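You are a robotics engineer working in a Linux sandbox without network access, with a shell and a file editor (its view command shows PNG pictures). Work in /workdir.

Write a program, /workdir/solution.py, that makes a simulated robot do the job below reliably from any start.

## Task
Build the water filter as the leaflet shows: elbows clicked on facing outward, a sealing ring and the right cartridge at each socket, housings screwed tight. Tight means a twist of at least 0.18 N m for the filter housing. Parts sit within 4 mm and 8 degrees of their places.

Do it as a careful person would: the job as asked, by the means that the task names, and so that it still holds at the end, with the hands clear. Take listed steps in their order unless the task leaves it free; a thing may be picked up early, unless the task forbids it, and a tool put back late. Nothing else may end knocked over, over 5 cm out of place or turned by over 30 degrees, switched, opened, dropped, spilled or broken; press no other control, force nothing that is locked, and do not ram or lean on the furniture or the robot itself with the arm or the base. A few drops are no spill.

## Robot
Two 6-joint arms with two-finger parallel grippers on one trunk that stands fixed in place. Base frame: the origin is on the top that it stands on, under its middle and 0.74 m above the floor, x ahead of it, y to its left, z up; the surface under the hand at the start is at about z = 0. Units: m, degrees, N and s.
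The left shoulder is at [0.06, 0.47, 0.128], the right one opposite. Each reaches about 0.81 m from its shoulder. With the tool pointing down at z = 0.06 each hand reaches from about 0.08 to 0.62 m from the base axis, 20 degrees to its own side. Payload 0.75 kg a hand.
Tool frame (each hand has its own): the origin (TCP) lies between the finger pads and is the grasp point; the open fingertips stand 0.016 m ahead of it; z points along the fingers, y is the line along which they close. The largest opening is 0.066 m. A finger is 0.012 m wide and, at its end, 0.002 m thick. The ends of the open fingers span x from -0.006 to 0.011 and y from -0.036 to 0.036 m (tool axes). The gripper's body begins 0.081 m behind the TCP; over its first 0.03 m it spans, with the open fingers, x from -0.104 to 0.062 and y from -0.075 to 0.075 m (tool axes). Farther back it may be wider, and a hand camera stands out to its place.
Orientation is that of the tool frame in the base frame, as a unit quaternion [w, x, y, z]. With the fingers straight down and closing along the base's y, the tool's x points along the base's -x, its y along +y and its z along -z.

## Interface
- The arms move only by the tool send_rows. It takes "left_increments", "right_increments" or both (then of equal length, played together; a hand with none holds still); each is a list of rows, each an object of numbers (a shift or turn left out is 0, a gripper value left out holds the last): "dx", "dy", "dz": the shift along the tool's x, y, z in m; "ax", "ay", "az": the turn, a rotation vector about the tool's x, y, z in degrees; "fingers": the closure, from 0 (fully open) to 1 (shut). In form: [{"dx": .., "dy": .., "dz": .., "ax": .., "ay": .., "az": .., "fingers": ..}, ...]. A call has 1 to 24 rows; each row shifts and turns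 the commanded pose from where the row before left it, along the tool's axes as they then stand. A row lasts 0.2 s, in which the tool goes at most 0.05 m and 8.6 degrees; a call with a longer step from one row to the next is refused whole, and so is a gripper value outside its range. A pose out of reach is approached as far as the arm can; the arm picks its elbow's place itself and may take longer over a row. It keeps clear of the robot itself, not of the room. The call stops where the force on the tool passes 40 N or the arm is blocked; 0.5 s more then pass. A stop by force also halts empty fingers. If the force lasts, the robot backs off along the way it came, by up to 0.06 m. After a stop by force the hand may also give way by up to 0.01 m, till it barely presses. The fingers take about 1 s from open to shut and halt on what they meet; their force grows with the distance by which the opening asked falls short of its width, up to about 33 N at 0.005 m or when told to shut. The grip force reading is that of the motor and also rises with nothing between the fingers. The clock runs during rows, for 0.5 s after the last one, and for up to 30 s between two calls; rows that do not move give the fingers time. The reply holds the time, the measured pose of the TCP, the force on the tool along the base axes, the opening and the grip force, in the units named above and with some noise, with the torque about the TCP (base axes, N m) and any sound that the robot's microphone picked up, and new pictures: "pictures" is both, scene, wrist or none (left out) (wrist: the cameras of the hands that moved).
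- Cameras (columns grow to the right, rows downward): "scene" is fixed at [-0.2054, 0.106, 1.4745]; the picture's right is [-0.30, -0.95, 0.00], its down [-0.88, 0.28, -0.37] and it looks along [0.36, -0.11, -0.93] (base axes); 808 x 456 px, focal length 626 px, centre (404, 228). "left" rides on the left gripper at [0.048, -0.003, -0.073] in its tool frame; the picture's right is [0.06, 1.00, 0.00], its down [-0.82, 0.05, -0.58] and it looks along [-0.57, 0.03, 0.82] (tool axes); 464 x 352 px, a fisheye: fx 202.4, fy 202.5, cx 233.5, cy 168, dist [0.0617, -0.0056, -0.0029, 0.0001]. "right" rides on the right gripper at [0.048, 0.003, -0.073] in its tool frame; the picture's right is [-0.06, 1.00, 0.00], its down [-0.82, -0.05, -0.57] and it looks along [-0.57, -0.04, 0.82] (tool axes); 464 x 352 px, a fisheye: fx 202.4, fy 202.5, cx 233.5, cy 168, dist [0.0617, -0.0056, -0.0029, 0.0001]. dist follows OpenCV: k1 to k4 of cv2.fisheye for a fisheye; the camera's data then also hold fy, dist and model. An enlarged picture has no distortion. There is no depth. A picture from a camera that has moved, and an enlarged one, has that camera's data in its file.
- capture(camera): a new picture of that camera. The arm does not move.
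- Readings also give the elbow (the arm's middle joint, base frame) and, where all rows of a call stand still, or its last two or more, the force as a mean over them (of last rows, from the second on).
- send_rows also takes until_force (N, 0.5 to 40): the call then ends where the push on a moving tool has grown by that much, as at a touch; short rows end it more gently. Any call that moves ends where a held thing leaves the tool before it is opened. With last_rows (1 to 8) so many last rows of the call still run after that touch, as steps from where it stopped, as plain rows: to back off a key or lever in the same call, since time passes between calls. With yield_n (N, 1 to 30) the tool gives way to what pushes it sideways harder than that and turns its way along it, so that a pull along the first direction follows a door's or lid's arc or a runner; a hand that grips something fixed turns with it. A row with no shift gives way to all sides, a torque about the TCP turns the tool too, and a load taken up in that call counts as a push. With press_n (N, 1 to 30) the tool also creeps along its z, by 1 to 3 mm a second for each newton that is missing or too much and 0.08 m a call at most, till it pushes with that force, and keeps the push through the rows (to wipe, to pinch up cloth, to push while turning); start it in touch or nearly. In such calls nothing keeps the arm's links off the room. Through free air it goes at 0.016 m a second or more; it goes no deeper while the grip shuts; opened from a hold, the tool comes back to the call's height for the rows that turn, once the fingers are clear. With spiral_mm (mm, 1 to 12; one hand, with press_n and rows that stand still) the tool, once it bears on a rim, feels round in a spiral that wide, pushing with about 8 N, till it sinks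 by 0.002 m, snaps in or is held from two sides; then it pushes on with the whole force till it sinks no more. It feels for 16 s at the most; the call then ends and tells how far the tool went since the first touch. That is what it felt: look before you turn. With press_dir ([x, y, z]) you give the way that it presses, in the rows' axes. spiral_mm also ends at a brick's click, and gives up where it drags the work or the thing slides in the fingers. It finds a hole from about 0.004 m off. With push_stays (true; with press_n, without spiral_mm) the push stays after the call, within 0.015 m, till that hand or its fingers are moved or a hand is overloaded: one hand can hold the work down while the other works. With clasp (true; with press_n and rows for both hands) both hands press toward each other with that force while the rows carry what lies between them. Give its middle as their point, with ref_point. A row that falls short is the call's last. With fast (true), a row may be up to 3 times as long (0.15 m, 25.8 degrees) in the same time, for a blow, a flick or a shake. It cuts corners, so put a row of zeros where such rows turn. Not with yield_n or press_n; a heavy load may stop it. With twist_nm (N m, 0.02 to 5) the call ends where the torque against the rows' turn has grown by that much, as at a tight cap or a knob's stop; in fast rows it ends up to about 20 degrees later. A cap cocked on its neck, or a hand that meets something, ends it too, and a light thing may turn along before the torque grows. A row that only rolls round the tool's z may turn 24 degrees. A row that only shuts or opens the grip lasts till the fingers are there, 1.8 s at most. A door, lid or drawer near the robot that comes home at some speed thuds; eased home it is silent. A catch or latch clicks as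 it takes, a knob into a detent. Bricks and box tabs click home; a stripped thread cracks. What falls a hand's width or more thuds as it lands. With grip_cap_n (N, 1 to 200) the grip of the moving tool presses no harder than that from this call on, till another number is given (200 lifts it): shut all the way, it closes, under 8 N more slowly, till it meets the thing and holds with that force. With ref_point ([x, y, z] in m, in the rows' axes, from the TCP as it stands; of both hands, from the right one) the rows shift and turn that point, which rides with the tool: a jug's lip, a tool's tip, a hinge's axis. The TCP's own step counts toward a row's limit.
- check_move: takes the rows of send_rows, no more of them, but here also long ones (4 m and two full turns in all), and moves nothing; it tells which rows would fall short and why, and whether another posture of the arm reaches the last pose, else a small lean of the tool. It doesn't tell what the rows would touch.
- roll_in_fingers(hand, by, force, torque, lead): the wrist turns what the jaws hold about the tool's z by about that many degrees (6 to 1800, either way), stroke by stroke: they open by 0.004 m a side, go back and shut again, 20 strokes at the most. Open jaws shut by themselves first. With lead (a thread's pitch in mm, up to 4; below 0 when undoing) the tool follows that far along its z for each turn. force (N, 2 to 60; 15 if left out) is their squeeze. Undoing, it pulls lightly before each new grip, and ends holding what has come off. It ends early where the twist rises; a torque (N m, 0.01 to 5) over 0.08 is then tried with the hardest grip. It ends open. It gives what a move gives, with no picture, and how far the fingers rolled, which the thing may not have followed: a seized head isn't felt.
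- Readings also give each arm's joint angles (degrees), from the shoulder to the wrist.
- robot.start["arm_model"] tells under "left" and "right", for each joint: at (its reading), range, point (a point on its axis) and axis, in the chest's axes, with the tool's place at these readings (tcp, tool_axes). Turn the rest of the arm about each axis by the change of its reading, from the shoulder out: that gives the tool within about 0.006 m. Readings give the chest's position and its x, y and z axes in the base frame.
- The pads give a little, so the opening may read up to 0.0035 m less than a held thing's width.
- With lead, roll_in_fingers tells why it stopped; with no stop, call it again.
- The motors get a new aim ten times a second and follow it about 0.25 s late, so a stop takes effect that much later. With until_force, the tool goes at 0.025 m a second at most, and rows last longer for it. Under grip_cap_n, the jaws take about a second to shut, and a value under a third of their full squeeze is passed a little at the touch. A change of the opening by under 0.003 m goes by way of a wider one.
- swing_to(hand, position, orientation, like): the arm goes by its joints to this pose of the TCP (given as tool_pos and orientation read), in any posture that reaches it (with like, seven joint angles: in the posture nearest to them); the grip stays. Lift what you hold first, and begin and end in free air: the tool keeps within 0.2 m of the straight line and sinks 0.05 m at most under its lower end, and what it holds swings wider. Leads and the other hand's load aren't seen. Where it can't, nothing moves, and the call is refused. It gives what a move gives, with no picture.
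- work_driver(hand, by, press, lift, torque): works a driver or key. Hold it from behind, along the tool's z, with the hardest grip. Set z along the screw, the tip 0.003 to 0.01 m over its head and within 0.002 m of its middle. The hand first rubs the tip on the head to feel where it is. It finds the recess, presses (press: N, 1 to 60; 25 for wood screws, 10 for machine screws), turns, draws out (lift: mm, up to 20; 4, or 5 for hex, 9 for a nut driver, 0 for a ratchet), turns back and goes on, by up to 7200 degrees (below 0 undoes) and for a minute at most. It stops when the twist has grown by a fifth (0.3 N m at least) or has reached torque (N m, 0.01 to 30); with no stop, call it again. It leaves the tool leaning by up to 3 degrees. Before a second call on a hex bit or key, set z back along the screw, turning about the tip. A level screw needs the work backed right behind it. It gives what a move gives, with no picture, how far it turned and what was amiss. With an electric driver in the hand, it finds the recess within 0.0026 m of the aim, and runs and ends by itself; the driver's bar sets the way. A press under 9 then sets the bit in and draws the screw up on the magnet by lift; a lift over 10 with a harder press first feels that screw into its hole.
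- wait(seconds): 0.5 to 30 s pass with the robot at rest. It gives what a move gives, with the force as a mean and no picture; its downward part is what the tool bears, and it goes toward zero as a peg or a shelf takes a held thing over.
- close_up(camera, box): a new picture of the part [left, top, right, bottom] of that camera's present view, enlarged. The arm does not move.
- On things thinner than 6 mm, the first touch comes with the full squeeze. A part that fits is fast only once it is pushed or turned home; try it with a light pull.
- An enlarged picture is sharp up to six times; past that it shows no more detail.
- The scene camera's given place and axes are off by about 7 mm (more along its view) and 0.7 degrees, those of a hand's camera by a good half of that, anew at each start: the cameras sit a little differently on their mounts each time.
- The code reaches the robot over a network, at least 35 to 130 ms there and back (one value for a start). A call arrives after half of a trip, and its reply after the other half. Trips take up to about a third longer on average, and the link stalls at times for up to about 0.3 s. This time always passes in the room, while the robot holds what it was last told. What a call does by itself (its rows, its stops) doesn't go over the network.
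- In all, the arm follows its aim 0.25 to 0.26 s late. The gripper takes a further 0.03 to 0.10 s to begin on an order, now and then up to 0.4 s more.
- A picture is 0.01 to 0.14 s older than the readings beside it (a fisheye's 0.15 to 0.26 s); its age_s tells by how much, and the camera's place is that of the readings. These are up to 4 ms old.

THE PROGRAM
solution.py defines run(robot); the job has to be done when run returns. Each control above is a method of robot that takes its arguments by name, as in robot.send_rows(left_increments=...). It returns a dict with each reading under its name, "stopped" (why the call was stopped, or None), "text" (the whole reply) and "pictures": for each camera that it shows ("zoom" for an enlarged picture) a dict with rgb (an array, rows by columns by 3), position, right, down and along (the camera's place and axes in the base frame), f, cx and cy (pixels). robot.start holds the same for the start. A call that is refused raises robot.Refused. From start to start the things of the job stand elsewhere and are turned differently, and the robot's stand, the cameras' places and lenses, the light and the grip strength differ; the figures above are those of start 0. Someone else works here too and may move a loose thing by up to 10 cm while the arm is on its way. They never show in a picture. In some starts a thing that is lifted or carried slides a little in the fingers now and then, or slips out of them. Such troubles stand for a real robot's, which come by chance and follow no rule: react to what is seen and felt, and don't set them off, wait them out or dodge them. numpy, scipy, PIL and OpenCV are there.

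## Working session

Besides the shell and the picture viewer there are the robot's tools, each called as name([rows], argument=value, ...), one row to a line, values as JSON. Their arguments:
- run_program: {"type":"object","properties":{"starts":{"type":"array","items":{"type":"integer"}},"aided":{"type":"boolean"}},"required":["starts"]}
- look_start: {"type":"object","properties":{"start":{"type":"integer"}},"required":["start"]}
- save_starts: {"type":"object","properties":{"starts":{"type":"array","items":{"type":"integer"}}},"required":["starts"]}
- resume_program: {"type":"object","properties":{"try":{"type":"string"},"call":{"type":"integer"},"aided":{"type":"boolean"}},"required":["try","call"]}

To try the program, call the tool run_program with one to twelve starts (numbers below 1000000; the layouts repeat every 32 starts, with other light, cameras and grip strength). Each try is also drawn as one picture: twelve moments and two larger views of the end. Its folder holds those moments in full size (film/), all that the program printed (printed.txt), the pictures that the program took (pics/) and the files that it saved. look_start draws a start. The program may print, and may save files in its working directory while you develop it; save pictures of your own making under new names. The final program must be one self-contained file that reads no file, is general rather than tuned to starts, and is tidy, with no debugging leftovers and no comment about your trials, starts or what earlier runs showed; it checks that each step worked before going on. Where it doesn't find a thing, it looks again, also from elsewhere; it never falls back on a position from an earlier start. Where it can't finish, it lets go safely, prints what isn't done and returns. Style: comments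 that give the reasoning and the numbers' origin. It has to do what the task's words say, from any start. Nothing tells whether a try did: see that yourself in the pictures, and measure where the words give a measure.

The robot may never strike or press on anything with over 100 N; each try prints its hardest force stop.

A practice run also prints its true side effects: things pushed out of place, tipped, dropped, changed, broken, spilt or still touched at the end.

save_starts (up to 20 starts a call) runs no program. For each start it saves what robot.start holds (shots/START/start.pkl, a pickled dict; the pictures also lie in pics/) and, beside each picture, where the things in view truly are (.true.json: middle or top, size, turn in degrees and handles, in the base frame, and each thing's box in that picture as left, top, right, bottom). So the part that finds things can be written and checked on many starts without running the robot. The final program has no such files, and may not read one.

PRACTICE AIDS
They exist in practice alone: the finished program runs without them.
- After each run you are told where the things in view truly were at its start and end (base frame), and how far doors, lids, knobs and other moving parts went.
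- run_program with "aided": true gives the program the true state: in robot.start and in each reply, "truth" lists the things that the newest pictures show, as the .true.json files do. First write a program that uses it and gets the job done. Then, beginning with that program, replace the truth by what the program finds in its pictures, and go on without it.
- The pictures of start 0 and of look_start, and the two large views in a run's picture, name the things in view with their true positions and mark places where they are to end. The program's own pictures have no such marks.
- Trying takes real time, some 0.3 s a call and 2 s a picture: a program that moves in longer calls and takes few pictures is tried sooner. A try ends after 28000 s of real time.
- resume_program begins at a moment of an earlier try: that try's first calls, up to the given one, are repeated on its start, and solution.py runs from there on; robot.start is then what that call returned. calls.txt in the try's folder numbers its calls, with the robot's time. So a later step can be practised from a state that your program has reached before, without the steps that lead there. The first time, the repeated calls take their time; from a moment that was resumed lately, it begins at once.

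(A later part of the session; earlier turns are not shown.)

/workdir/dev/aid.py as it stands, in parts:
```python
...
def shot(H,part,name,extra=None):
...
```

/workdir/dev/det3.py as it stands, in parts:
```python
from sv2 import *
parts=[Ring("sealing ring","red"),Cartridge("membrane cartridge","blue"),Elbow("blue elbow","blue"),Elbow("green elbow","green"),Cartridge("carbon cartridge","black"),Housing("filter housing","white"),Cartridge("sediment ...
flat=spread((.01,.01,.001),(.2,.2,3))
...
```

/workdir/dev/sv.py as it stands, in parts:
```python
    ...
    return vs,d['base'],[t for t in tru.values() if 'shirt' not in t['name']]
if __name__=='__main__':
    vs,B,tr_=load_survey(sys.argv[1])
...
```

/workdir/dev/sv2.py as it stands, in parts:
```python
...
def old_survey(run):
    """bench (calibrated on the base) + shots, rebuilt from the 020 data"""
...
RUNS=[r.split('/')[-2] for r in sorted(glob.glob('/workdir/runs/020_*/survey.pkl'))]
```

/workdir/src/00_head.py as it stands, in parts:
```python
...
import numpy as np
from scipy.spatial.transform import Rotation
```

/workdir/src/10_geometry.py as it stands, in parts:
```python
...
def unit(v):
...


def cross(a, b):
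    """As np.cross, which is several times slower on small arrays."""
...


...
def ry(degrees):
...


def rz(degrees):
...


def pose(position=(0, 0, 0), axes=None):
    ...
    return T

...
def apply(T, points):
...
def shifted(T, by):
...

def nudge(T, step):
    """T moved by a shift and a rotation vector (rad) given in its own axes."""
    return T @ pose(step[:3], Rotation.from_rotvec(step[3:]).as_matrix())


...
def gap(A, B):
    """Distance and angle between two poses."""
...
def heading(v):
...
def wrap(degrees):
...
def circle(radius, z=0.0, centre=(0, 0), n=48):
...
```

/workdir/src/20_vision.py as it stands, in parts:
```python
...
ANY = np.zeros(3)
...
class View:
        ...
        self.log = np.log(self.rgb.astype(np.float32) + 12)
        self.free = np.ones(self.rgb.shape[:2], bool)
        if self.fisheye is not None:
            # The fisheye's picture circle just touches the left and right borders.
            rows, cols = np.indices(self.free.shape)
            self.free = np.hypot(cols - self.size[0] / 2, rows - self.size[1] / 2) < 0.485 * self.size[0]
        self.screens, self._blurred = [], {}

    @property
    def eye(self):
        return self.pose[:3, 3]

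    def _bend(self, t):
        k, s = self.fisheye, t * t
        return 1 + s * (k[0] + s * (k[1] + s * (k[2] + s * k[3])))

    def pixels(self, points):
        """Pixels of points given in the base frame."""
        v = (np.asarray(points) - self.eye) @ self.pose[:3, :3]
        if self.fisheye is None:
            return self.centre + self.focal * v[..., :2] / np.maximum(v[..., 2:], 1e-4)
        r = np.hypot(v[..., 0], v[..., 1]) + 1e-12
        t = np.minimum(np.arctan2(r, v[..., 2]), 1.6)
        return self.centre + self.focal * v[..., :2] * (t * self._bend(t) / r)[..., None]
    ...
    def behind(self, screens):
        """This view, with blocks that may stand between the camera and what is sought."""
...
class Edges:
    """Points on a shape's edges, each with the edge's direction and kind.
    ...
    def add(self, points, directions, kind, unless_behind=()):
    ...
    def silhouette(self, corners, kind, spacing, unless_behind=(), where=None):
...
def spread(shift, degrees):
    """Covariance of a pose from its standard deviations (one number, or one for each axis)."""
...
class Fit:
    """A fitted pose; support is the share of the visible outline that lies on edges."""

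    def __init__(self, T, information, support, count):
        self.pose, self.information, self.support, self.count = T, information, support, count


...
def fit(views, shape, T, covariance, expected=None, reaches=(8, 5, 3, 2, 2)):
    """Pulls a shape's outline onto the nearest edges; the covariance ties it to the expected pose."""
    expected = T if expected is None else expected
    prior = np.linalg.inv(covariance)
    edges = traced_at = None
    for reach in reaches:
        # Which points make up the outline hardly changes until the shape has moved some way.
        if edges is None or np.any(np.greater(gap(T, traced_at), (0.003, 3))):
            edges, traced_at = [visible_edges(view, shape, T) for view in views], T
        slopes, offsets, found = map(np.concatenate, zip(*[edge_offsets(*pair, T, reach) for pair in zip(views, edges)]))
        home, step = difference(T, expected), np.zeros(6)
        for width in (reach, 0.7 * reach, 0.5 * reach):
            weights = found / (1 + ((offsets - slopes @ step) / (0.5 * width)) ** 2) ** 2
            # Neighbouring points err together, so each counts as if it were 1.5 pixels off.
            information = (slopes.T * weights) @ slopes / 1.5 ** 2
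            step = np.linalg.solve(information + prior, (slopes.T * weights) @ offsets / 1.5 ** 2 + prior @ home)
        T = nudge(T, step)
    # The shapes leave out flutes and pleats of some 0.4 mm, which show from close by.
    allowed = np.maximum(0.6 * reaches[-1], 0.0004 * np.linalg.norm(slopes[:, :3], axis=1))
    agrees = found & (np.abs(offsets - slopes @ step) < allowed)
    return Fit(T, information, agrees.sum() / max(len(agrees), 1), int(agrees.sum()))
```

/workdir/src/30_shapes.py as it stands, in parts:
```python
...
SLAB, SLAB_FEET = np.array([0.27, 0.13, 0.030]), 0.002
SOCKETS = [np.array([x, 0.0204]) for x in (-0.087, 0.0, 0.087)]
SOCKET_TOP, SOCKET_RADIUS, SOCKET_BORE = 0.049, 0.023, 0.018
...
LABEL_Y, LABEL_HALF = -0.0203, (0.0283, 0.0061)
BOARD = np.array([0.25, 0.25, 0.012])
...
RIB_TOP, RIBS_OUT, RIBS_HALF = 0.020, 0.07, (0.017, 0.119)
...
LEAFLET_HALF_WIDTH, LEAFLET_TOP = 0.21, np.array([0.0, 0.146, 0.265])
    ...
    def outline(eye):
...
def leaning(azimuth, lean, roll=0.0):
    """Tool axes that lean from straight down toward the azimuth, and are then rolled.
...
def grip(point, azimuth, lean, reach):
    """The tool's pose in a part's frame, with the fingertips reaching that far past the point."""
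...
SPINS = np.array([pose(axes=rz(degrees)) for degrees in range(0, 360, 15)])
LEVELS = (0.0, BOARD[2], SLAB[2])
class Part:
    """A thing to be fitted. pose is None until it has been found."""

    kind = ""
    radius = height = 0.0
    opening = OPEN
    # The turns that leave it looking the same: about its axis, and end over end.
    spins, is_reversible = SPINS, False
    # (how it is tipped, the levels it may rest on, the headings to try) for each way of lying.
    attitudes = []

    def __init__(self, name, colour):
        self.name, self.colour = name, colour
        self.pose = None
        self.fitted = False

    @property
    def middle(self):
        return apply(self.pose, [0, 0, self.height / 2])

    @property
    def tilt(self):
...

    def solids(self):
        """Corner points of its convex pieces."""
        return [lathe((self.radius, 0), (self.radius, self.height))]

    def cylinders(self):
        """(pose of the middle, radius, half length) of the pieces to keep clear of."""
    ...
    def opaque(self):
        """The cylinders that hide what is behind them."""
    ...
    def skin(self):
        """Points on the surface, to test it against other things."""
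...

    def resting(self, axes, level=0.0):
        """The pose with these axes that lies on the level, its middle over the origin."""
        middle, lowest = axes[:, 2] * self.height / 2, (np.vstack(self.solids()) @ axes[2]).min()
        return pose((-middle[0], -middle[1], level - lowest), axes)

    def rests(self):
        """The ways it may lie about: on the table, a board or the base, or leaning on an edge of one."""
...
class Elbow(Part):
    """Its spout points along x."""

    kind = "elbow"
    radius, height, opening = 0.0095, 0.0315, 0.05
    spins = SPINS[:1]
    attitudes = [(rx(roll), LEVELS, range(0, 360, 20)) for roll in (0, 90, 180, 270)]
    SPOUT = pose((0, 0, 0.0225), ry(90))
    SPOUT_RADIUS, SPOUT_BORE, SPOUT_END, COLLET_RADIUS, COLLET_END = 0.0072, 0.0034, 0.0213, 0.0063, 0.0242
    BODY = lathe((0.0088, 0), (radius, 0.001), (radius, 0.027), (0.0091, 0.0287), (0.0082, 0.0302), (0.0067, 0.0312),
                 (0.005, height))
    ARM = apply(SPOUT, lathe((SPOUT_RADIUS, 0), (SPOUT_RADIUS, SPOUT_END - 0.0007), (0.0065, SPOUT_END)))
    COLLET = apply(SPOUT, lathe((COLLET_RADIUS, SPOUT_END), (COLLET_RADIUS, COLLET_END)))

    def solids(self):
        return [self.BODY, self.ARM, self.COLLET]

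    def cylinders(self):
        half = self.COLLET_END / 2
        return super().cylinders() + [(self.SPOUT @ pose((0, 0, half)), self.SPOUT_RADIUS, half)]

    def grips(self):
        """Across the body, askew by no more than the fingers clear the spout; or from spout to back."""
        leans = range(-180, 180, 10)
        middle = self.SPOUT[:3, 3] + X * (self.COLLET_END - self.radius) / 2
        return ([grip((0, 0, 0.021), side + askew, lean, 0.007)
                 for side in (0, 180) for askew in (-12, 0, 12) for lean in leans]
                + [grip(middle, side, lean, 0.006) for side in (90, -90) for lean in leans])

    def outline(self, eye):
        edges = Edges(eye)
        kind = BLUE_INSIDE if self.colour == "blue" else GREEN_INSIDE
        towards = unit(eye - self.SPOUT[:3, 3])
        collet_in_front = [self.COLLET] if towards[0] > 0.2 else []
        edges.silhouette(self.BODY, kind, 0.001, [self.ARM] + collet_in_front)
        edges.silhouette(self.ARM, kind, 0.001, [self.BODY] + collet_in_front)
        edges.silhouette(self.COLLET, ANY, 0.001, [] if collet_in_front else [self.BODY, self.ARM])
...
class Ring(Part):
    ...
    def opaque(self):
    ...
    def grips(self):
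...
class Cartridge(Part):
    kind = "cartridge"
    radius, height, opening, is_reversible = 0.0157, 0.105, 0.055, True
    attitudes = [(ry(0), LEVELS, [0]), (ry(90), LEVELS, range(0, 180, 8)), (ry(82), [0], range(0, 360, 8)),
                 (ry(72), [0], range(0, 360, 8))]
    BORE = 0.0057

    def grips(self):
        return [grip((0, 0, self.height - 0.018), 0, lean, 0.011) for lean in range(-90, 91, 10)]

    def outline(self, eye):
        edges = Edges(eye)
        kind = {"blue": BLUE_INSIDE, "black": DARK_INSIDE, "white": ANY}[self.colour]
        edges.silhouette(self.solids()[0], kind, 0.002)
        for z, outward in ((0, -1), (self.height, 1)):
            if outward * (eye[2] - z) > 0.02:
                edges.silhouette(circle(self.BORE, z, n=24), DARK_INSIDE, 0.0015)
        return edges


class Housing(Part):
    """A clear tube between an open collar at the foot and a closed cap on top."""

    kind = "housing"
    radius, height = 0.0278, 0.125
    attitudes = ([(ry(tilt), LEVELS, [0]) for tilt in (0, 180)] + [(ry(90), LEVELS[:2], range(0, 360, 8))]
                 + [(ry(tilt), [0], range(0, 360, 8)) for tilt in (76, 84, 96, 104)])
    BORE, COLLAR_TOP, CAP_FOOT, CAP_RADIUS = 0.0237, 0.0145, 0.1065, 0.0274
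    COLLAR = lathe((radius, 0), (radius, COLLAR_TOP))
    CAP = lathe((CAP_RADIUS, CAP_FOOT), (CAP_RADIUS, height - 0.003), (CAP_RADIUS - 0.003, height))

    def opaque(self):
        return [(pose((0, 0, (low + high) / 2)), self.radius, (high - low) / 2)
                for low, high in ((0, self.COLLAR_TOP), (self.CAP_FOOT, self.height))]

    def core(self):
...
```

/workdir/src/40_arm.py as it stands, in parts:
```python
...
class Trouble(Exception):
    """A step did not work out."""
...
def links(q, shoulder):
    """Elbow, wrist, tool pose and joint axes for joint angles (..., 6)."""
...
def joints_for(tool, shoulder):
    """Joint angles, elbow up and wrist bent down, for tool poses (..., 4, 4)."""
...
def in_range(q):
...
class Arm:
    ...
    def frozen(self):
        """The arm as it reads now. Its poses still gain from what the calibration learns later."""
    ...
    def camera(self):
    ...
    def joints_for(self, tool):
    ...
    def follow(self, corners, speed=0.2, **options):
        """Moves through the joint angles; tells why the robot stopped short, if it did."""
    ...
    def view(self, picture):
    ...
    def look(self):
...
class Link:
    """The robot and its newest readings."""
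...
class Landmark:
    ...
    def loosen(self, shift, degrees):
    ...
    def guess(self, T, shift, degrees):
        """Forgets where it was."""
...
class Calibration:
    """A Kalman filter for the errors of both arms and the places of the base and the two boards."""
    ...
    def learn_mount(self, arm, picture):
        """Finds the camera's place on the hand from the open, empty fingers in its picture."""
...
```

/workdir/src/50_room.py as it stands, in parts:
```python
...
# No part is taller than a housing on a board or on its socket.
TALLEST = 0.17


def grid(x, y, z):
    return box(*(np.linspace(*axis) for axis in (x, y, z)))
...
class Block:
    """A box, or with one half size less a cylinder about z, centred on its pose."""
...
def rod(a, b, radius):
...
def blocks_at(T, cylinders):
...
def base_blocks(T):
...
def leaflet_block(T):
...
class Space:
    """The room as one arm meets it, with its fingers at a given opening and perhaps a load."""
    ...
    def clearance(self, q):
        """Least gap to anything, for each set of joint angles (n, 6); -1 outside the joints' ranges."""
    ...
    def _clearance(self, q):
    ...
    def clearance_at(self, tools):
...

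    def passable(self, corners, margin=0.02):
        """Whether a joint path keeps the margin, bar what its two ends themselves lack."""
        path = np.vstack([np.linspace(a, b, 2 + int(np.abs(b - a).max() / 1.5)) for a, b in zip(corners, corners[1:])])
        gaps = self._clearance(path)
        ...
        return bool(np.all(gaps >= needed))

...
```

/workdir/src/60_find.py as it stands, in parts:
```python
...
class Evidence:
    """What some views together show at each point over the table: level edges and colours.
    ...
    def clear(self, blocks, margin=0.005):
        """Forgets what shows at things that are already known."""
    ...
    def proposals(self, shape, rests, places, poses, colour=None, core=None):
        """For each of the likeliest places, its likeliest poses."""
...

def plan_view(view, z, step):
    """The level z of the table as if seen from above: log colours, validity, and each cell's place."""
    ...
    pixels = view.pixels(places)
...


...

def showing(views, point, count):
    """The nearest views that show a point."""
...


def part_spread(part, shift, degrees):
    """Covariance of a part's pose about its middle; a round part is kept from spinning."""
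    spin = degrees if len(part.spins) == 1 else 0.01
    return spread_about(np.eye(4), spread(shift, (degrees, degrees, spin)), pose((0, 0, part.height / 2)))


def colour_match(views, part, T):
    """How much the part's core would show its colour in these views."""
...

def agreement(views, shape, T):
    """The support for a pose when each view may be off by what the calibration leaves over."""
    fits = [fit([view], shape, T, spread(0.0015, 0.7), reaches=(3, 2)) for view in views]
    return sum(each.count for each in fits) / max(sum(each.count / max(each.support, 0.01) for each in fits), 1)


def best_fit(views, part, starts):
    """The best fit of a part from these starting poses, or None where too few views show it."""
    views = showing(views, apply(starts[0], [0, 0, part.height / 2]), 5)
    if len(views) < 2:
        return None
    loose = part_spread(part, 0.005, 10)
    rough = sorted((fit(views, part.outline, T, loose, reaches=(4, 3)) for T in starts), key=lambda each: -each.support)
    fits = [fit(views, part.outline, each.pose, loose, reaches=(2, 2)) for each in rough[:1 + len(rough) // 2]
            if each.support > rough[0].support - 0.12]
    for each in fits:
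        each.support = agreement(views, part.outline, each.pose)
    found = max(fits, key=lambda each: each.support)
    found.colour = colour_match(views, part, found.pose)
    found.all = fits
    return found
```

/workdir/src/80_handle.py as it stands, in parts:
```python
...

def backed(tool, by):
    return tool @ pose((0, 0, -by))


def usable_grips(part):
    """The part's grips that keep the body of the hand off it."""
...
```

View /workdir/tmp/a.png

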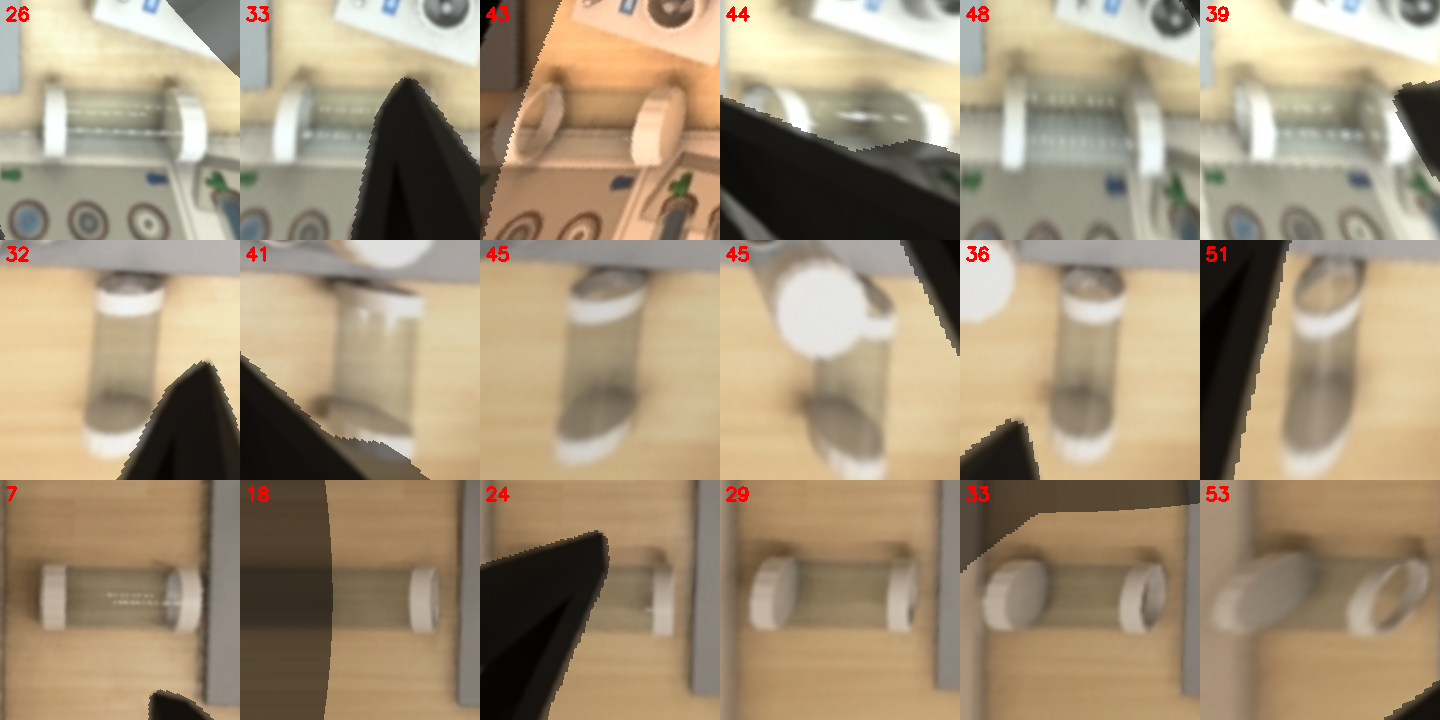

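```bash
cd /workdir; python3 - <<'EOF'
s=open('src/30_shapes.py').read()
s=s.replace('''    def resting(self, axes, level=0.0):''','''    def sketch(self, eye):
        """The edges that stay put when it is seen from various sides above."""
        return self.outline(eye)

    def resting(self, axes, level=0.0):''')
s=s.replace('''        middle, lowest = axes[:, 2] * self.height / 2, (np.vstack(self.solids()) @ axes[2]).min()
        return pose((-middle[0], -middle[1], level - lowest), axes)
''','''        middle, lowest = axes @ self.centroid, (np.vstack(self.solids()) @ axes[2]).min()
        return pose((-middle[0], -middle[1], level - lowest), axes)
''')
s=s.replace('''    @property
    def middle(self):
        return apply(self.pose, [0, 0, self.height / 2])
''','''    @property
    def centroid(self):
        return Z * self.height / 2

    @property
    def middle(self):
        return apply(self.pose, self.centroid)
''')
s=s.replace('''    def solids(self):
        return [self.BODY, self.ARM, self.COLLET]
''','''    centroid = np.array([0.0035, 0, 0.017])

    def solids(self):
        return [self.BODY, self.ARM, self.COLLET]
''').replace('''(COLLET_RADIUS, COLLET_END)))

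    centroid''','''(COLLET_RADIUS, COLLET_END)))
    centroid''')
s=s.replace('''        self.pose = None
        self.fitted = False
''','''        self.pose = None
        # Its pose on the base, once it has been fitted there.
        self.seat = None
''')
s=s.replace('''    attitudes = ([(ry(tilt), LEVELS, [0]) for tilt in (0, 180)] + [(ry(90), LEVELS[:2], range(0, 360, 8))]''','''    attitudes = ([(ry(tilt), LEVELS + (0.04, SOCKET_TOP), [0]) for tilt in (0, 180)]
                 + [(ry(90), LEVELS[:2], range(0, 360, 8))]''')
s=s.replace('''    def grips(self):
        return [grip((0, 0, 0.11), 0, lean, 0.012) for lean in range(-90, 91, 10)]
''','''    def grips(self):
        return [grip((0, 0, 0.11), 0, lean, 0.012) for lean in range(-90, 91, 10)]

    def sketch(self, eye):
        """Lying, it shows best by the tops of its two white bands and the sides of its tube."""
        if abs(unit(eye)[2]) > 0.7:
            return self.outline(eye)
        edges, up = Edges(eye), unit(eye * [1, 1, 0])
        for z in (0, self.COLLAR_TOP, self.CAP_FOOT, self.height - 0.001):
            edges.silhouette(circle(self.radius, z), ANY, 0.006, where=lambda p: p @ up > 0.6 * self.radius)
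        for side in (1, -1):
            points = side * self.TUBE_RADIUS * cross(up, Z) + np.linspace(0.03, 0.09, 6)[:, None] * Z
            edges.add(points, np.tile(Z, (6, 1)), ANY)
        return edges
''')
s=s.replace("    BORE, COLLAR_TOP, CAP_FOOT, CAP_RADIUS = 0.0237, 0.0145, 0.1065, 0.0274","    BORE, TUBE_RADIUS, COLLAR_TOP, CAP_FOOT, CAP_RADIUS = 0.0237, 0.026, 0.0145, 0.1065, 0.0274")
open('src/30_shapes.py','w').write(s)

s=open('src/60_find.py').read()
i=s.index('def plan_view('); j=s.index('def showing(')
s=s[:i]+s[j:]
s=s.replace("pose((0, 0, part.height / 2)))","pose(part.centroid))").replace("apply(starts[0], [0, 0, part.height / 2])","apply(starts[0], part.centroid)")
s=s.replace('''def showing(''','''def headings(*degrees):
    return [pose(axes=rz(yaw)) for yaw in range(*degrees)]


def showing(''')
open('src/60_find.py','w').write(s)

s=open('src/50_room.py').read()
i=s.index('    def passable(')
s=s[:i]+'''    def passable(self, a, b):
        """Whether the straight joint path keeps the margin, bar what its two ends themselves lack."""
        path = np.linspace(a, b, 2 + int(np.abs(b - a).max() / 1.5))
        gaps = self._clearance(path)
        way = np.r_[0, np.cumsum(np.linalg.norm(np.diff(links(path, self.arm.origin)[2][:, :3, 3], axis=0), axis=1))]
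        needed = np.minimum(MARGIN, np.minimum(gaps[0] + 0.15 * way, gaps[-1] + 0.15 * (way[-1] - way)) - 0.002)
        return bool(np.all(gaps >= needed))

    def ways_out(self, q):
        """Free postures with the hand raised or drawn back from this one."""
        tool = links(q, self.arm.origin)[2]
        inward = unit((self.arm.origin - tool[:3, 3]) * [1, 1, 0])
        moves = [up * Z + back * inward for up in (0.03, 0.07, 0.12, 0.18, 0.25) for back in (0, 0.05, 0.12)]
        raised = self.arm.joints_for([shifted(tool, move) for move in moves] + [backed(tool, 0.04), backed(tool, 0.09)])
        # Tipping the whole arm back at the shoulder raises the hand in any posture.
        tipped = [q - [0, a, b, 0, -c, 0] for a, b, c in ((12, 0, 6), (25, 0, 15), (35, -10, 20), (25, 20, 35))]
        options = np.vstack([raised, np.clip(tipped, LOWEST, HIGHEST)])
        return options[(self.clearance(options) > MARGIN) & (np.abs(options - q).max(1) < 100)]

    def route(self, goal):
        """Corners of the shortest free joint path to the goal, by way of raised postures where need be."""
        ends = np.array([self.arm.joints, goal])
        high = np.array([[share * ends[0, 0] + (1 - share) * ends[1, 0], shoulder, 75, 0, wrist, end[5]]
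                         for share in (0, 0.5, 1) for shoulder, wrist in ((-30, 115), (-10, 80)) for end in ends])
        stops = np.vstack([ends, self.ways_out(ends[0]), self.ways_out(ends[1]), high[self.clearance(high) > MARGIN]])
        # Joints count by how far they move the hand; each corner costs a little as well.
        lengths = np.linalg.norm((stops[:, None] - stops) * [1, 1, 0.7, 0.3, 0.4, 0.2], axis=-1) + 3
        checked = set()
        while True:
            path = shortest_path(lengths)
            if path is None:
                raise Trouble(f"the {self.arm.side} arm finds no free path")
            for leg in zip(path, path[1:]):
                if leg not in checked and not self.passable(*stops[list(leg)]):
                    lengths[leg] = np.inf
                    break
                checked.add(leg)
            else:
                return stops[path[1:]]


def shortest_path(lengths):
    """The stops of the shortest way from stop 0 to stop 1, or None."""
    _, before = dijkstra(lengths, indices=0, return_predecessors=True)
    path = [1]
    while before[path[0]] >= 0:
        path.insert(0, int(before[path[0]]))
    return path if path[0] == 0 else None
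'''
s=s.replace('''TALLEST = 0.17
''','''TALLEST = 0.17
# Kept from all things on the way: the soft arm cuts corners by about half of it.
MARGIN = 0.02
''')
open('src/50_room.py','w').write(s)
s=open('src/00_head.py').read()
s=s.replace("from scipy.spatial","from scipy.sparse.csgraph import dijkstra\nfrom scipy.spatial")
open('src/00_head.py','w').write(s)
s=open('src/10_geometry.py').read()
s=s.replace('''def nudge(T, step):''','''def backed(tool, by):
    return tool @ pose((0, 0, -by))


def nudge(T, step):''')
open('src/10_geometry.py','w').write(s)
EOF
cat > src/70_bench.py <<'EOF'
# ---------------------------------------------------------------------------
# The workbench: what is known to stand on it, and looking it over.
# ---------------------------------------------------------------------------

# Poses of the right hand (x, y, z, azimuth, lean, roll) from which each spot of its half
# of the table shows from three sides or more. The left hand uses their mirror images.
LOOKOUTS = np.array([(0.27, -0.42, 0.37, 0, 20, 0), (0.3, -0.3, 0.37, 20, 15, 0), (0.2, -0.18, 0.28, 104, -15, 90),
                     (0.32, -0.12, 0.29, 53, 0, 90), (0.38, -0.24, 0.29, 36, 0, 90), (0.38, -0.4, 0.28, 49, -15, -45),
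                     (0.38, -0.54, 0.28, 28, -15, -45), (0.26, -0.48, 0.29, -43, -15, -45)])
# How a thing that stands flat on the table may be off its first guess.
FLAT = spread((0.01, 0.01, 0.001), (0.2, 0.2, 3))


class Bench:
    def __init__(self, robot):
        self.link = Link(robot)
        self.arms = [Arm(self.link, side) for side in SIDES]
        self.calibration = Calibration(self.arms)
        self.base, self.boards, self.leaflet = self.calibration.base, self.calibration.boards, None
        self.elbows = [Elbow("blue elbow", "blue"), Elbow("green elbow", "green")]
        self.rings = [Ring("sealing ring", "red") for _ in SOCKETS]
        self.cartridges = [Cartridge("sediment cartridge", "white"), Cartridge("carbon cartridge", "black"),
                           Cartridge("membrane cartridge", "blue")]
        self.housings = [Housing("filter housing", "white") for _ in SOCKETS]
        self.parts = self.elbows + self.rings + self.cartridges + self.housings
        self.surveyed = False
        self.random = np.random.default_rng(0)

    def other(self, arm):
        return self.arms[1 - self.arms.index(arm)]

    def placed(self, but=()):
        """(part, pose) of the found parts that are in no hand."""
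        held = [arm.holding for arm in self.arms]
        return [(part, part.pose if part.seat is None else self.base.pose @ part.seat) for part in self.parts
                if part.pose is not None and part not in held and part not in but]

    # -- What is in the way.

    def robot_blocks(self):
        """The mast between the arms, and the arms' stands."""
        stands = [Block(pose(arm.shoulder * [1, 1, 0]), 0.105, 0.05) for arm in self.arms]
        return [Block(pose((0, 0, 0.4)), 0.06, 0.4)] + stands

    def board_blocks(self):
        blocks = []
        for T in (board.pose for board in self.boards if board.found):
            blocks.append(Block(T @ pose((0, 0, BOARD[2] / 2)), *BOARD / 2))
            # The ribs run along whichever side of a board has a raised ring.
            ribs = [Block(T @ side @ pose((RIBS_OUT, 0, 0)), *RIBS_HALF, RIB_TOP) for side in headings(0, 360, 90)]
            for ring, at in self.placed():
                if ring in self.rings and ring.middle[2] > (BOARD[2] + RIB_TOP + ring.height) / 2:
                    nearest = min(ribs, key=lambda block: abs(apply(block.into, at[:3, 3])[0]))
                    if nearest.distance(at[:3, 3]) < 0.02 and nearest not in blocks:
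                        blocks.append(nearest)
        return blocks

    def blocks(self, but=()):
        """All that stands on the table."""
        blocks = self.robot_blocks()
        # Until it is found, the leaflet may be anywhere at the back of the table.
        blocks.append(Block(pose((0.65, 0, 0)), 0.17, 0.45, LEAFLET_TOP[2] + 0.01) if self.leaflet is None
                      else leaflet_block(self.leaflet))
        if not self.surveyed:
            return blocks + [Block(pose((0.4, 0, 0)), 0.3, 0.7, TALLEST)]
        blocks += base_blocks(self.base.pose) + self.board_blocks()
        return blocks + [block for part, T in self.placed(but) for block in blocks_at(T, part.cylinders())]

    def screens(self, but=()):
        """All that may hide a thing from a camera."""
        poses = self.placed(but) + [(arm.holding, arm.tool @ arm.in_hand) for arm in self.arms
                                    if arm.holding is not None and arm.holding not in but]
        screens = [block for part, T in poses for block in blocks_at(T, part.opaque())]
        if self.base.found and self.base not in but:
            screens += base_blocks(self.base.pose)
        return screens

    def space(self, arm):
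        other = self.other(arm)
        elbow, wrist, tool, _ = links(other.joints, other.origin)
        limbs = [rod(other.origin, elbow, 0.07), rod(elbow, wrist, 0.06), rod(wrist, tool[:3, 3], 0.11)]
        load = None if arm.holding is None else apply(arm.in_hand, arm.holding.skin())
        return Space(arm, self.blocks() + limbs, arm.width, load)

    # -- Getting about.

    def travel(self, arm, tool):
        """Takes the arm to a tool pose through free air."""
        goal = arm.joints_for(tool)
        if not in_range(goal):
            raise Trouble(f"the {arm.side} arm cannot reach there")
        stopped = arm.follow(self.space(arm).route(goal))
        distance, degrees = gap(arm.tool, tool)
        if distance > 0.03 or degrees > 8:
            raise Trouble(f"the {arm.side} arm fell short by {distance:.3f} m ({stopped})")

    def visit(self, arm, tool):
        """Travels to a pose that is only one of many that would do; whether it got there."""
        try:
            self.travel(arm, tool)
        except Trouble:
            return False
        return True

    def rest(self, arm):
        """Parks the hand high up near its shoulder, clear of the other arm and of the parts."""
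        side = np.sign(arm.shoulder[1])
        tool = pose(arm.shoulder * [1, 1, 0] + [0.2, -0.06 * side, 0.3], leaning(-17 * side, 15))
        if np.any(np.greater(gap(arm.tool, tool), (0.03, 20))):
            self.travel(arm, tool)

    def viewpoints(self, arm, target, distances, leans, swings, rolls):
        """Free tool poses that show the target in the upper part of the picture, above the fingers."""
        azimuth, poses = heading(target - arm.origin), []
        sight = unit([-0.2, 0, 1])
        for distance, lean, swing, roll in itertools.product(distances, leans, swings, rolls):
            axes = leaning(azimuth + swing, lean, roll)
            poses.append(pose(target - axes @ (distance * sight + arm.nominal_mount[:3, 3]), axes))
        poses = np.array(poses)
        return poses[self.space(arm).clearance_at(poses) > MARGIN]

    # -- The base, and the calibration that rests on it.

    def sight_base(self, arm, view):
        """The base's pose as this view shows it, or None."""
        return self.calibration.sight(arm, view.behind(self.screens([self.base])), self.base)

    def spot_base(self, shots, evidence):
        """Seeks the base afresh in pictures, each with the arm as it stood; whether it was found."""
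        before = self.base.pose
        for T in itertools.chain(*evidence.proposals(base_outline, headings(0, 360, 3), 3, 2)):
            self.base.guess(T, 0.02, 5)
            nearest = sorted(shots, key=lambda shot: gap(shot[0].camera, T)[0])[:6]
            if sum(self.sight_base(arm, arm.view(picture)) is not None for arm, picture in nearest):
                self.base.found = True
                return True
        self.base.guess(before, 0.002, 1)
        return False

    def find_base(self, arm):
        for target in ((0.27, -0.03, 0), (0.25, 0.1, 0), (0.25, -0.16, 0), (0.4, -0.03, 0), (0.15, -0.03, 0)):
            poses = self.viewpoints(arm, np.array(target), (0.4, 0.35), (10, 20, 30), (0, 20, -20), (0, 30, -30))
            if len(poses) and self.visit(arm, poses[0]):
                picture = arm.picture()
                if self.spot_base([(arm, picture)], Evidence([arm.view(picture)])):
                    return
        raise Trouble("the filter base was not found")

    def calibrate(self, arm):
        """Views the base from postures as unlike each other as may be."""
        for _ in range(3):
            self.calibration.learn_mount(arm, arm.picture())
        for attempt in range(3):
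            if attempt or not self.base.found:
                self.find_base(arm)
            poses = self.viewpoints(arm, self.base.pose[:3, 3], (0.29, 0.36), (-15, 0, 15, 30, 45),
                                    (-50, -25, 0, 25, 50), (-90, -45, 0, 45, 90))
            postures, chosen = arm.joints_for(poses) * [1, 1, 1, 1.5, 1.5, 0.5], []
            for _ in range(7):
                apart = np.linalg.norm(postures[:, None] - postures[chosen or [attempt]], axis=-1).min(1)
                chosen.append(int(apart.argmax()))
            sightings = [self.visit(arm, poses[k]) and self.sight_base(arm, arm.look()) is not None
                         for k in sorted(chosen, key=lambda k: postures[k, 5])]
            if sum(sightings) >= 4:
                return
        raise Trouble(f"the {arm.side} hand's camera could not be calibrated")

    # -- Looking the table over.

    def look_round(self, scatter):
        """Pictures from all lookouts, each with the arm as it stood. With scatter, from somewhat elsewhere."""
        shots = []
        for arm in self.arms:
            side = -np.sign(arm.shoulder[1])
            for lookout in LOOKOUTS * [1, side, 1, side, 1, side]:
                tries = lookout + scatter * self.random.normal(size=(20, 6)) * [0.05, 0.05, 0.01, 15, 10, 30]
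                poses = np.array([pose(each[:3], leaning(*each[3:])) for each in tries])
                poses = poses[self.space(arm).clearance_at(poses) > MARGIN]
                if len(poses) and self.visit(arm, poses[0]):
                    shots.append((arm.frozen(), arm.picture()))
            self.rest(arm)
        return shots

    def find_fixtures(self, shots):
        """Finds the base, the boards and the leaflet. The boards carry the calibration out to the table's sides."""
        views = [arm.view(picture) for arm, picture in shots]
        evidence = Evidence(views)
        nearest = sorted(shots, key=lambda shot: gap(shot[0].camera, self.base.pose)[0])[:6]
        self.base.loosen(0.001, 0.3)
        if not sum(self.sight_base(arm, arm.view(picture)) is not None for arm, picture in nearest):
            self.spot_base(shots, evidence)
        evidence.clear(base_blocks(self.base.pose))
        fits = [fit(showing(views, T[:3, 3], 8) or views, board_outline, T, FLAT, reaches=(5, 3, 2, 2))
                for T, in evidence.proposals(board_outline, headings(0, 90, 2), 4, 1)]
        for board, found in zip(self.boards, sorted(fits, key=lambda each: -each.support)):
            board.guess(found.pose, 0.01, 2)
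            near = [shot for shot in shots if gap(shot[0].camera, found.pose)[0] < 0.47]
            sightings = [self.calibration.sight(arm, arm.view(picture), board) is not None for arm, picture in near]
            board.found = any(sightings) or found.support > 0.55
        evidence.clear(self.board_blocks(), 0.012)
        # The leaflet faces the robot, more or less.
        fits = [fit(showing(views, T[:3, 3], 8) or views, leaflet_outline, T, FLAT, reaches=(8, 5, 3, 2))
                for T, in evidence.proposals(leaflet_outline, headings(-120, -60, 1), 8, 1)]
        found = max(fits, key=lambda each: each.support, default=None)
        if found is not None and found.support > 0.55:
            self.leaflet = found.pose

    def find_parts(self, shots):
        """Finds all parts that are not yet fitted, those that are easiest to tell first."""
        for part in self.parts:
            if part.seat is None:
                part.pose = None
        views, base = [arm.view(picture) for arm, picture in shots], self.base.pose
        evidence = Evidence(views)
        evidence.clear(self.robot_blocks() + [Block(pose(arm.shoulder), 0.1, 0.1) for arm in self.arms], 0.015)
        evidence.clear([block for part, T in self.placed() for block in blocks_at(T, part.cylinders())], 0.003)
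        evidence.clear([] if self.leaflet is None else [leaflet_block(self.leaflet)], 0)
        labels = [Block(base @ pose((c[0], LABEL_Y, SLAB[2])), *LABEL_HALF, 0.004) for c in SOCKETS]
        white, black, blue = self.cartridges
        for group, known in ((self.rings, []), (self.elbows[1:], []), ([blue], labels), (self.elbows[:1], []),
                             ([black], base_blocks(base)), (self.housings, []), ([white], [])):
            evidence.clear(known)
            missing = [part for part in group if part.pose is None]
            if missing:
                screens = self.screens()
                poses = sought(evidence, [view.behind(screens) for view in views], missing[0], len(missing))
                for part, T in zip(missing, poses):
                    part.pose = T
                    evidence.clear(blocks_at(T, part.cylinders()))

    def survey(self):
        """Looks the whole table over, and again from elsewhere while something is missing."""
        for arm in self.arms:
            self.rest(arm)
        again, self.surveyed, shots = self.surveyed, False, []
        for scatter in (again, True, True):
            shots += self.look_round(scatter)
            self.find_fixtures(shots)
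            self.find_parts(shots)
            if self.leaflet is not None and all(part.pose is not None for part in self.parts):
                break
        self.surveyed = True
EOF
python3 - <<'EOF'
s=open('/workdir/src/60_find.py').read()
i=s.index('def agreement(')
s=s[:i]+'''def agreement(views, shape, T):
    """The support for a pose when each view may be off by what the calibration leaves over."""
    fits = [fit([view], shape, T, spread(0.0015, 0.7), reaches=(3, 2)) for view in views]
    return sum(each.count for each in fits) / max(sum(each.visible for each in fits), 1)


def best_fit(views, part, starts, reaches=(4, 3)):
    """The best fit of a part to several views, from any of these starting poses."""
    loose = part_spread(part, 0.005, 10)
    rough = sorted((fit(views, part.outline, T, loose, reaches=reaches) for T in starts), key=lambda each: -each.support)
    fits = [fit(views, part.outline, each.pose, loose, reaches=(3, 2, 2)) for each in rough[:5]
            if each.support > rough[0].support - 0.12]
    for each in fits:
        each.support = agreement(views, part.outline, each.pose)
    return max(fits, key=lambda each: each.support)


def sought(evidence, views, part, count):
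    """The poses of up to so many parts like this one."""
    is_white, fits = part.colour == "white", []
    for starts in evidence.proposals(part.sketch, part.rests(), 14 if is_white else 3 + count, 4, part.colour, part.core()):
        near = showing(views, apply(starts[0], part.centroid), 5)
        if len(near) < 2:
            continue
        found = best_fit(near, part, starts)
        if found.support > part.least_support and colour_match(near, part, found.pose) > part.least_colour:
            fits.append(found)
        if sum(each.support > part.least_support + 0.15 for each in apart(fits, part)) >= count:
            break
    return [each.pose for each in apart(fits, part)[:count]]


def apart(fits, part):
    """The fits, best first, without those that share their place with a better one."""
    kept = []
    for found in sorted(fits, key=lambda each: -each.support):
        core = apply(found.pose, np.vstack([part.core(), part.centroid]))
        if all(block.distance(core).min() > 0 for other in kept for block in blocks_at(other.pose, part.cylinders())):
            kept.append(found)
    return kept
'''
open('/workdir/src/60_find.py','w').write(s)
s=open('/workdir/src/20_vision.py').read()
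s=s.replace('''    def __init__(self, T, information, support, count):
        self.pose, self.information, self.support, self.count = T, information, support, count
''','''    def __init__(self, T, information, agrees):
        self.pose, self.information = T, information
        self.visible, self.count = len(agrees), int(agrees.sum())
        self.support = self.count / max(self.visible, 1)
''').replace("Fit(T, information, agrees.sum() / max(len(agrees), 1), int(agrees.sum()))","Fit(T, information, agrees)")
open('/workdir/src/20_vision.py','w').write(s)
s=open('/workdir/src/30_shapes.py').read()
s=s.replace('''    attitudes = []
''','''    attitudes = []
    # In wide pictures of the table, what it must show of its outline and colour to count as found.
    # Each lies between what the true part and what the best look-alike get.
    least_support, least_colour = 0.65, 0.0
''')
s=s.replace('''    spins = SPINS[:1]
''','''    spins, least_support, least_colour = SPINS[:1], 0.48, 0.72
''')
s=s.replace('''    BORE = 0.0057
''','''    BORE = 0.0057

    def __init__(self, name, colour):
        super().__init__(name, colour)
        self.least_support, self.least_colour = (0.75, 0.0) if colour == "white" else (0.6, 0.35)
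''')
open('/workdir/src/30_shapes.py','w').write(s)
EOF
cd dev; cat > det4.py <<'EOF'
from sv2 import *
def report(b,T):
    o=[]
    for p in b.parts:
        tt=[t for t in T if t['name']==p.name]
        if p.pose is None: o.append(f'MISSING {p.name}'); continue
        m=np.vstack(p.solids()); m=apply(p.pose,(m.min(0)+m.max(0))/2); d=np.linalg.norm(np.array([t['centre'] for t in tt])-m,axis=1); t=tt[d.argmin()]
        tilt=min(abs(p.tilt-t['tilt']),abs(180-p.tilt-t['tilt']) if p.is_reversible else 999)
        if d.min()>.016 or tilt>(18 if p.kind=='elbow' else 5): o.append(f"{p.name} off {d.min()*1000:.0f} tilt {p.tilt:.0f}({t['tilt']})")
        if p.kind=='housing' and t['tilt']>45: o.append(f"h-yaw {wrap(heading(p.pose[:3,2])-t['yaw']):.0f}")
    t=[t for t in T if t['name']=='leaflet'][0]; L0=pose([*t['centre'][:2],0],rz(t['yaw']))@pose((0,-.096,0))
    o.append('leaflet '+('NONE' if b.leaflet is None else f'{gap(b.leaflet,L0)[0]*1000:.0f}')); o.append(str([x.found for x in b.boards])+str(len(b.board_blocks())))
    return '; '.join(o)
if __name__=='__main__':
  for run in sys.argv[1:] or RUNS:
    link,arms,C,shots,T=old_survey(run); t0=time.time(); C.state[[29,50]]+=.002
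    b=Bench(link.robot); b.arms,b.calibration,b.base,b.boards=arms,C,C.base,C.boards; b.base.found=True
    b.find_fixtures(shots); t1=time.time(); b.find_parts(shots)
    print(run,report(b,T),round(t1-t0),round(time.time()-t1),flush=True)
    b.link.robot=None; b.surveyed=True; b.truth=T; pickle.dump(b,open(f'/workdir/tmp/bench{run[9:]}.pkl','wb'))
EOF
(python3 det4.py 020_start0 020_start1 020_start10 020_start11 020_start16 > ../tmp/d1.txt 2>&1 &) ; python3 det4.py 020_start19 020_start2 020_start4 020_start5 020_start7 020_start9 > ../tmp/d2.txt 2>&1; cat ../tmp/d1.txt ../tmp/d2.txt
```

```text
020_start0 h-yaw 90; leaflet 7; [True, True]3 17 30
020_start1 h-yaw 90; leaflet 7; [True, True]3 15 31
020_start10 leaflet 8; [True, True]3 15 36
020_start11 h-yaw -90; h-yaw 90; leaflet 5; [True, True]3 9 29
020_start16 membrane cartridge off 16 tilt 89(90); h-yaw -91; leaflet 14; [True, True]3 18 27
020_start19 h-yaw 90; leaflet 4; [True, True]3 14 34
020_start2 leaflet 11; [True, True]3 16 39
020_start4 h-yaw -90; leaflet 4; [True, True]3 18 18
020_start5 leaflet 13; [True, True]3 17 28
020_start7 leaflet 6; [True, True]3 16 24
020_start9 membrane cartridge off 8 tilt 85(90); leaflet 3; [True, True]3 13 30
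```

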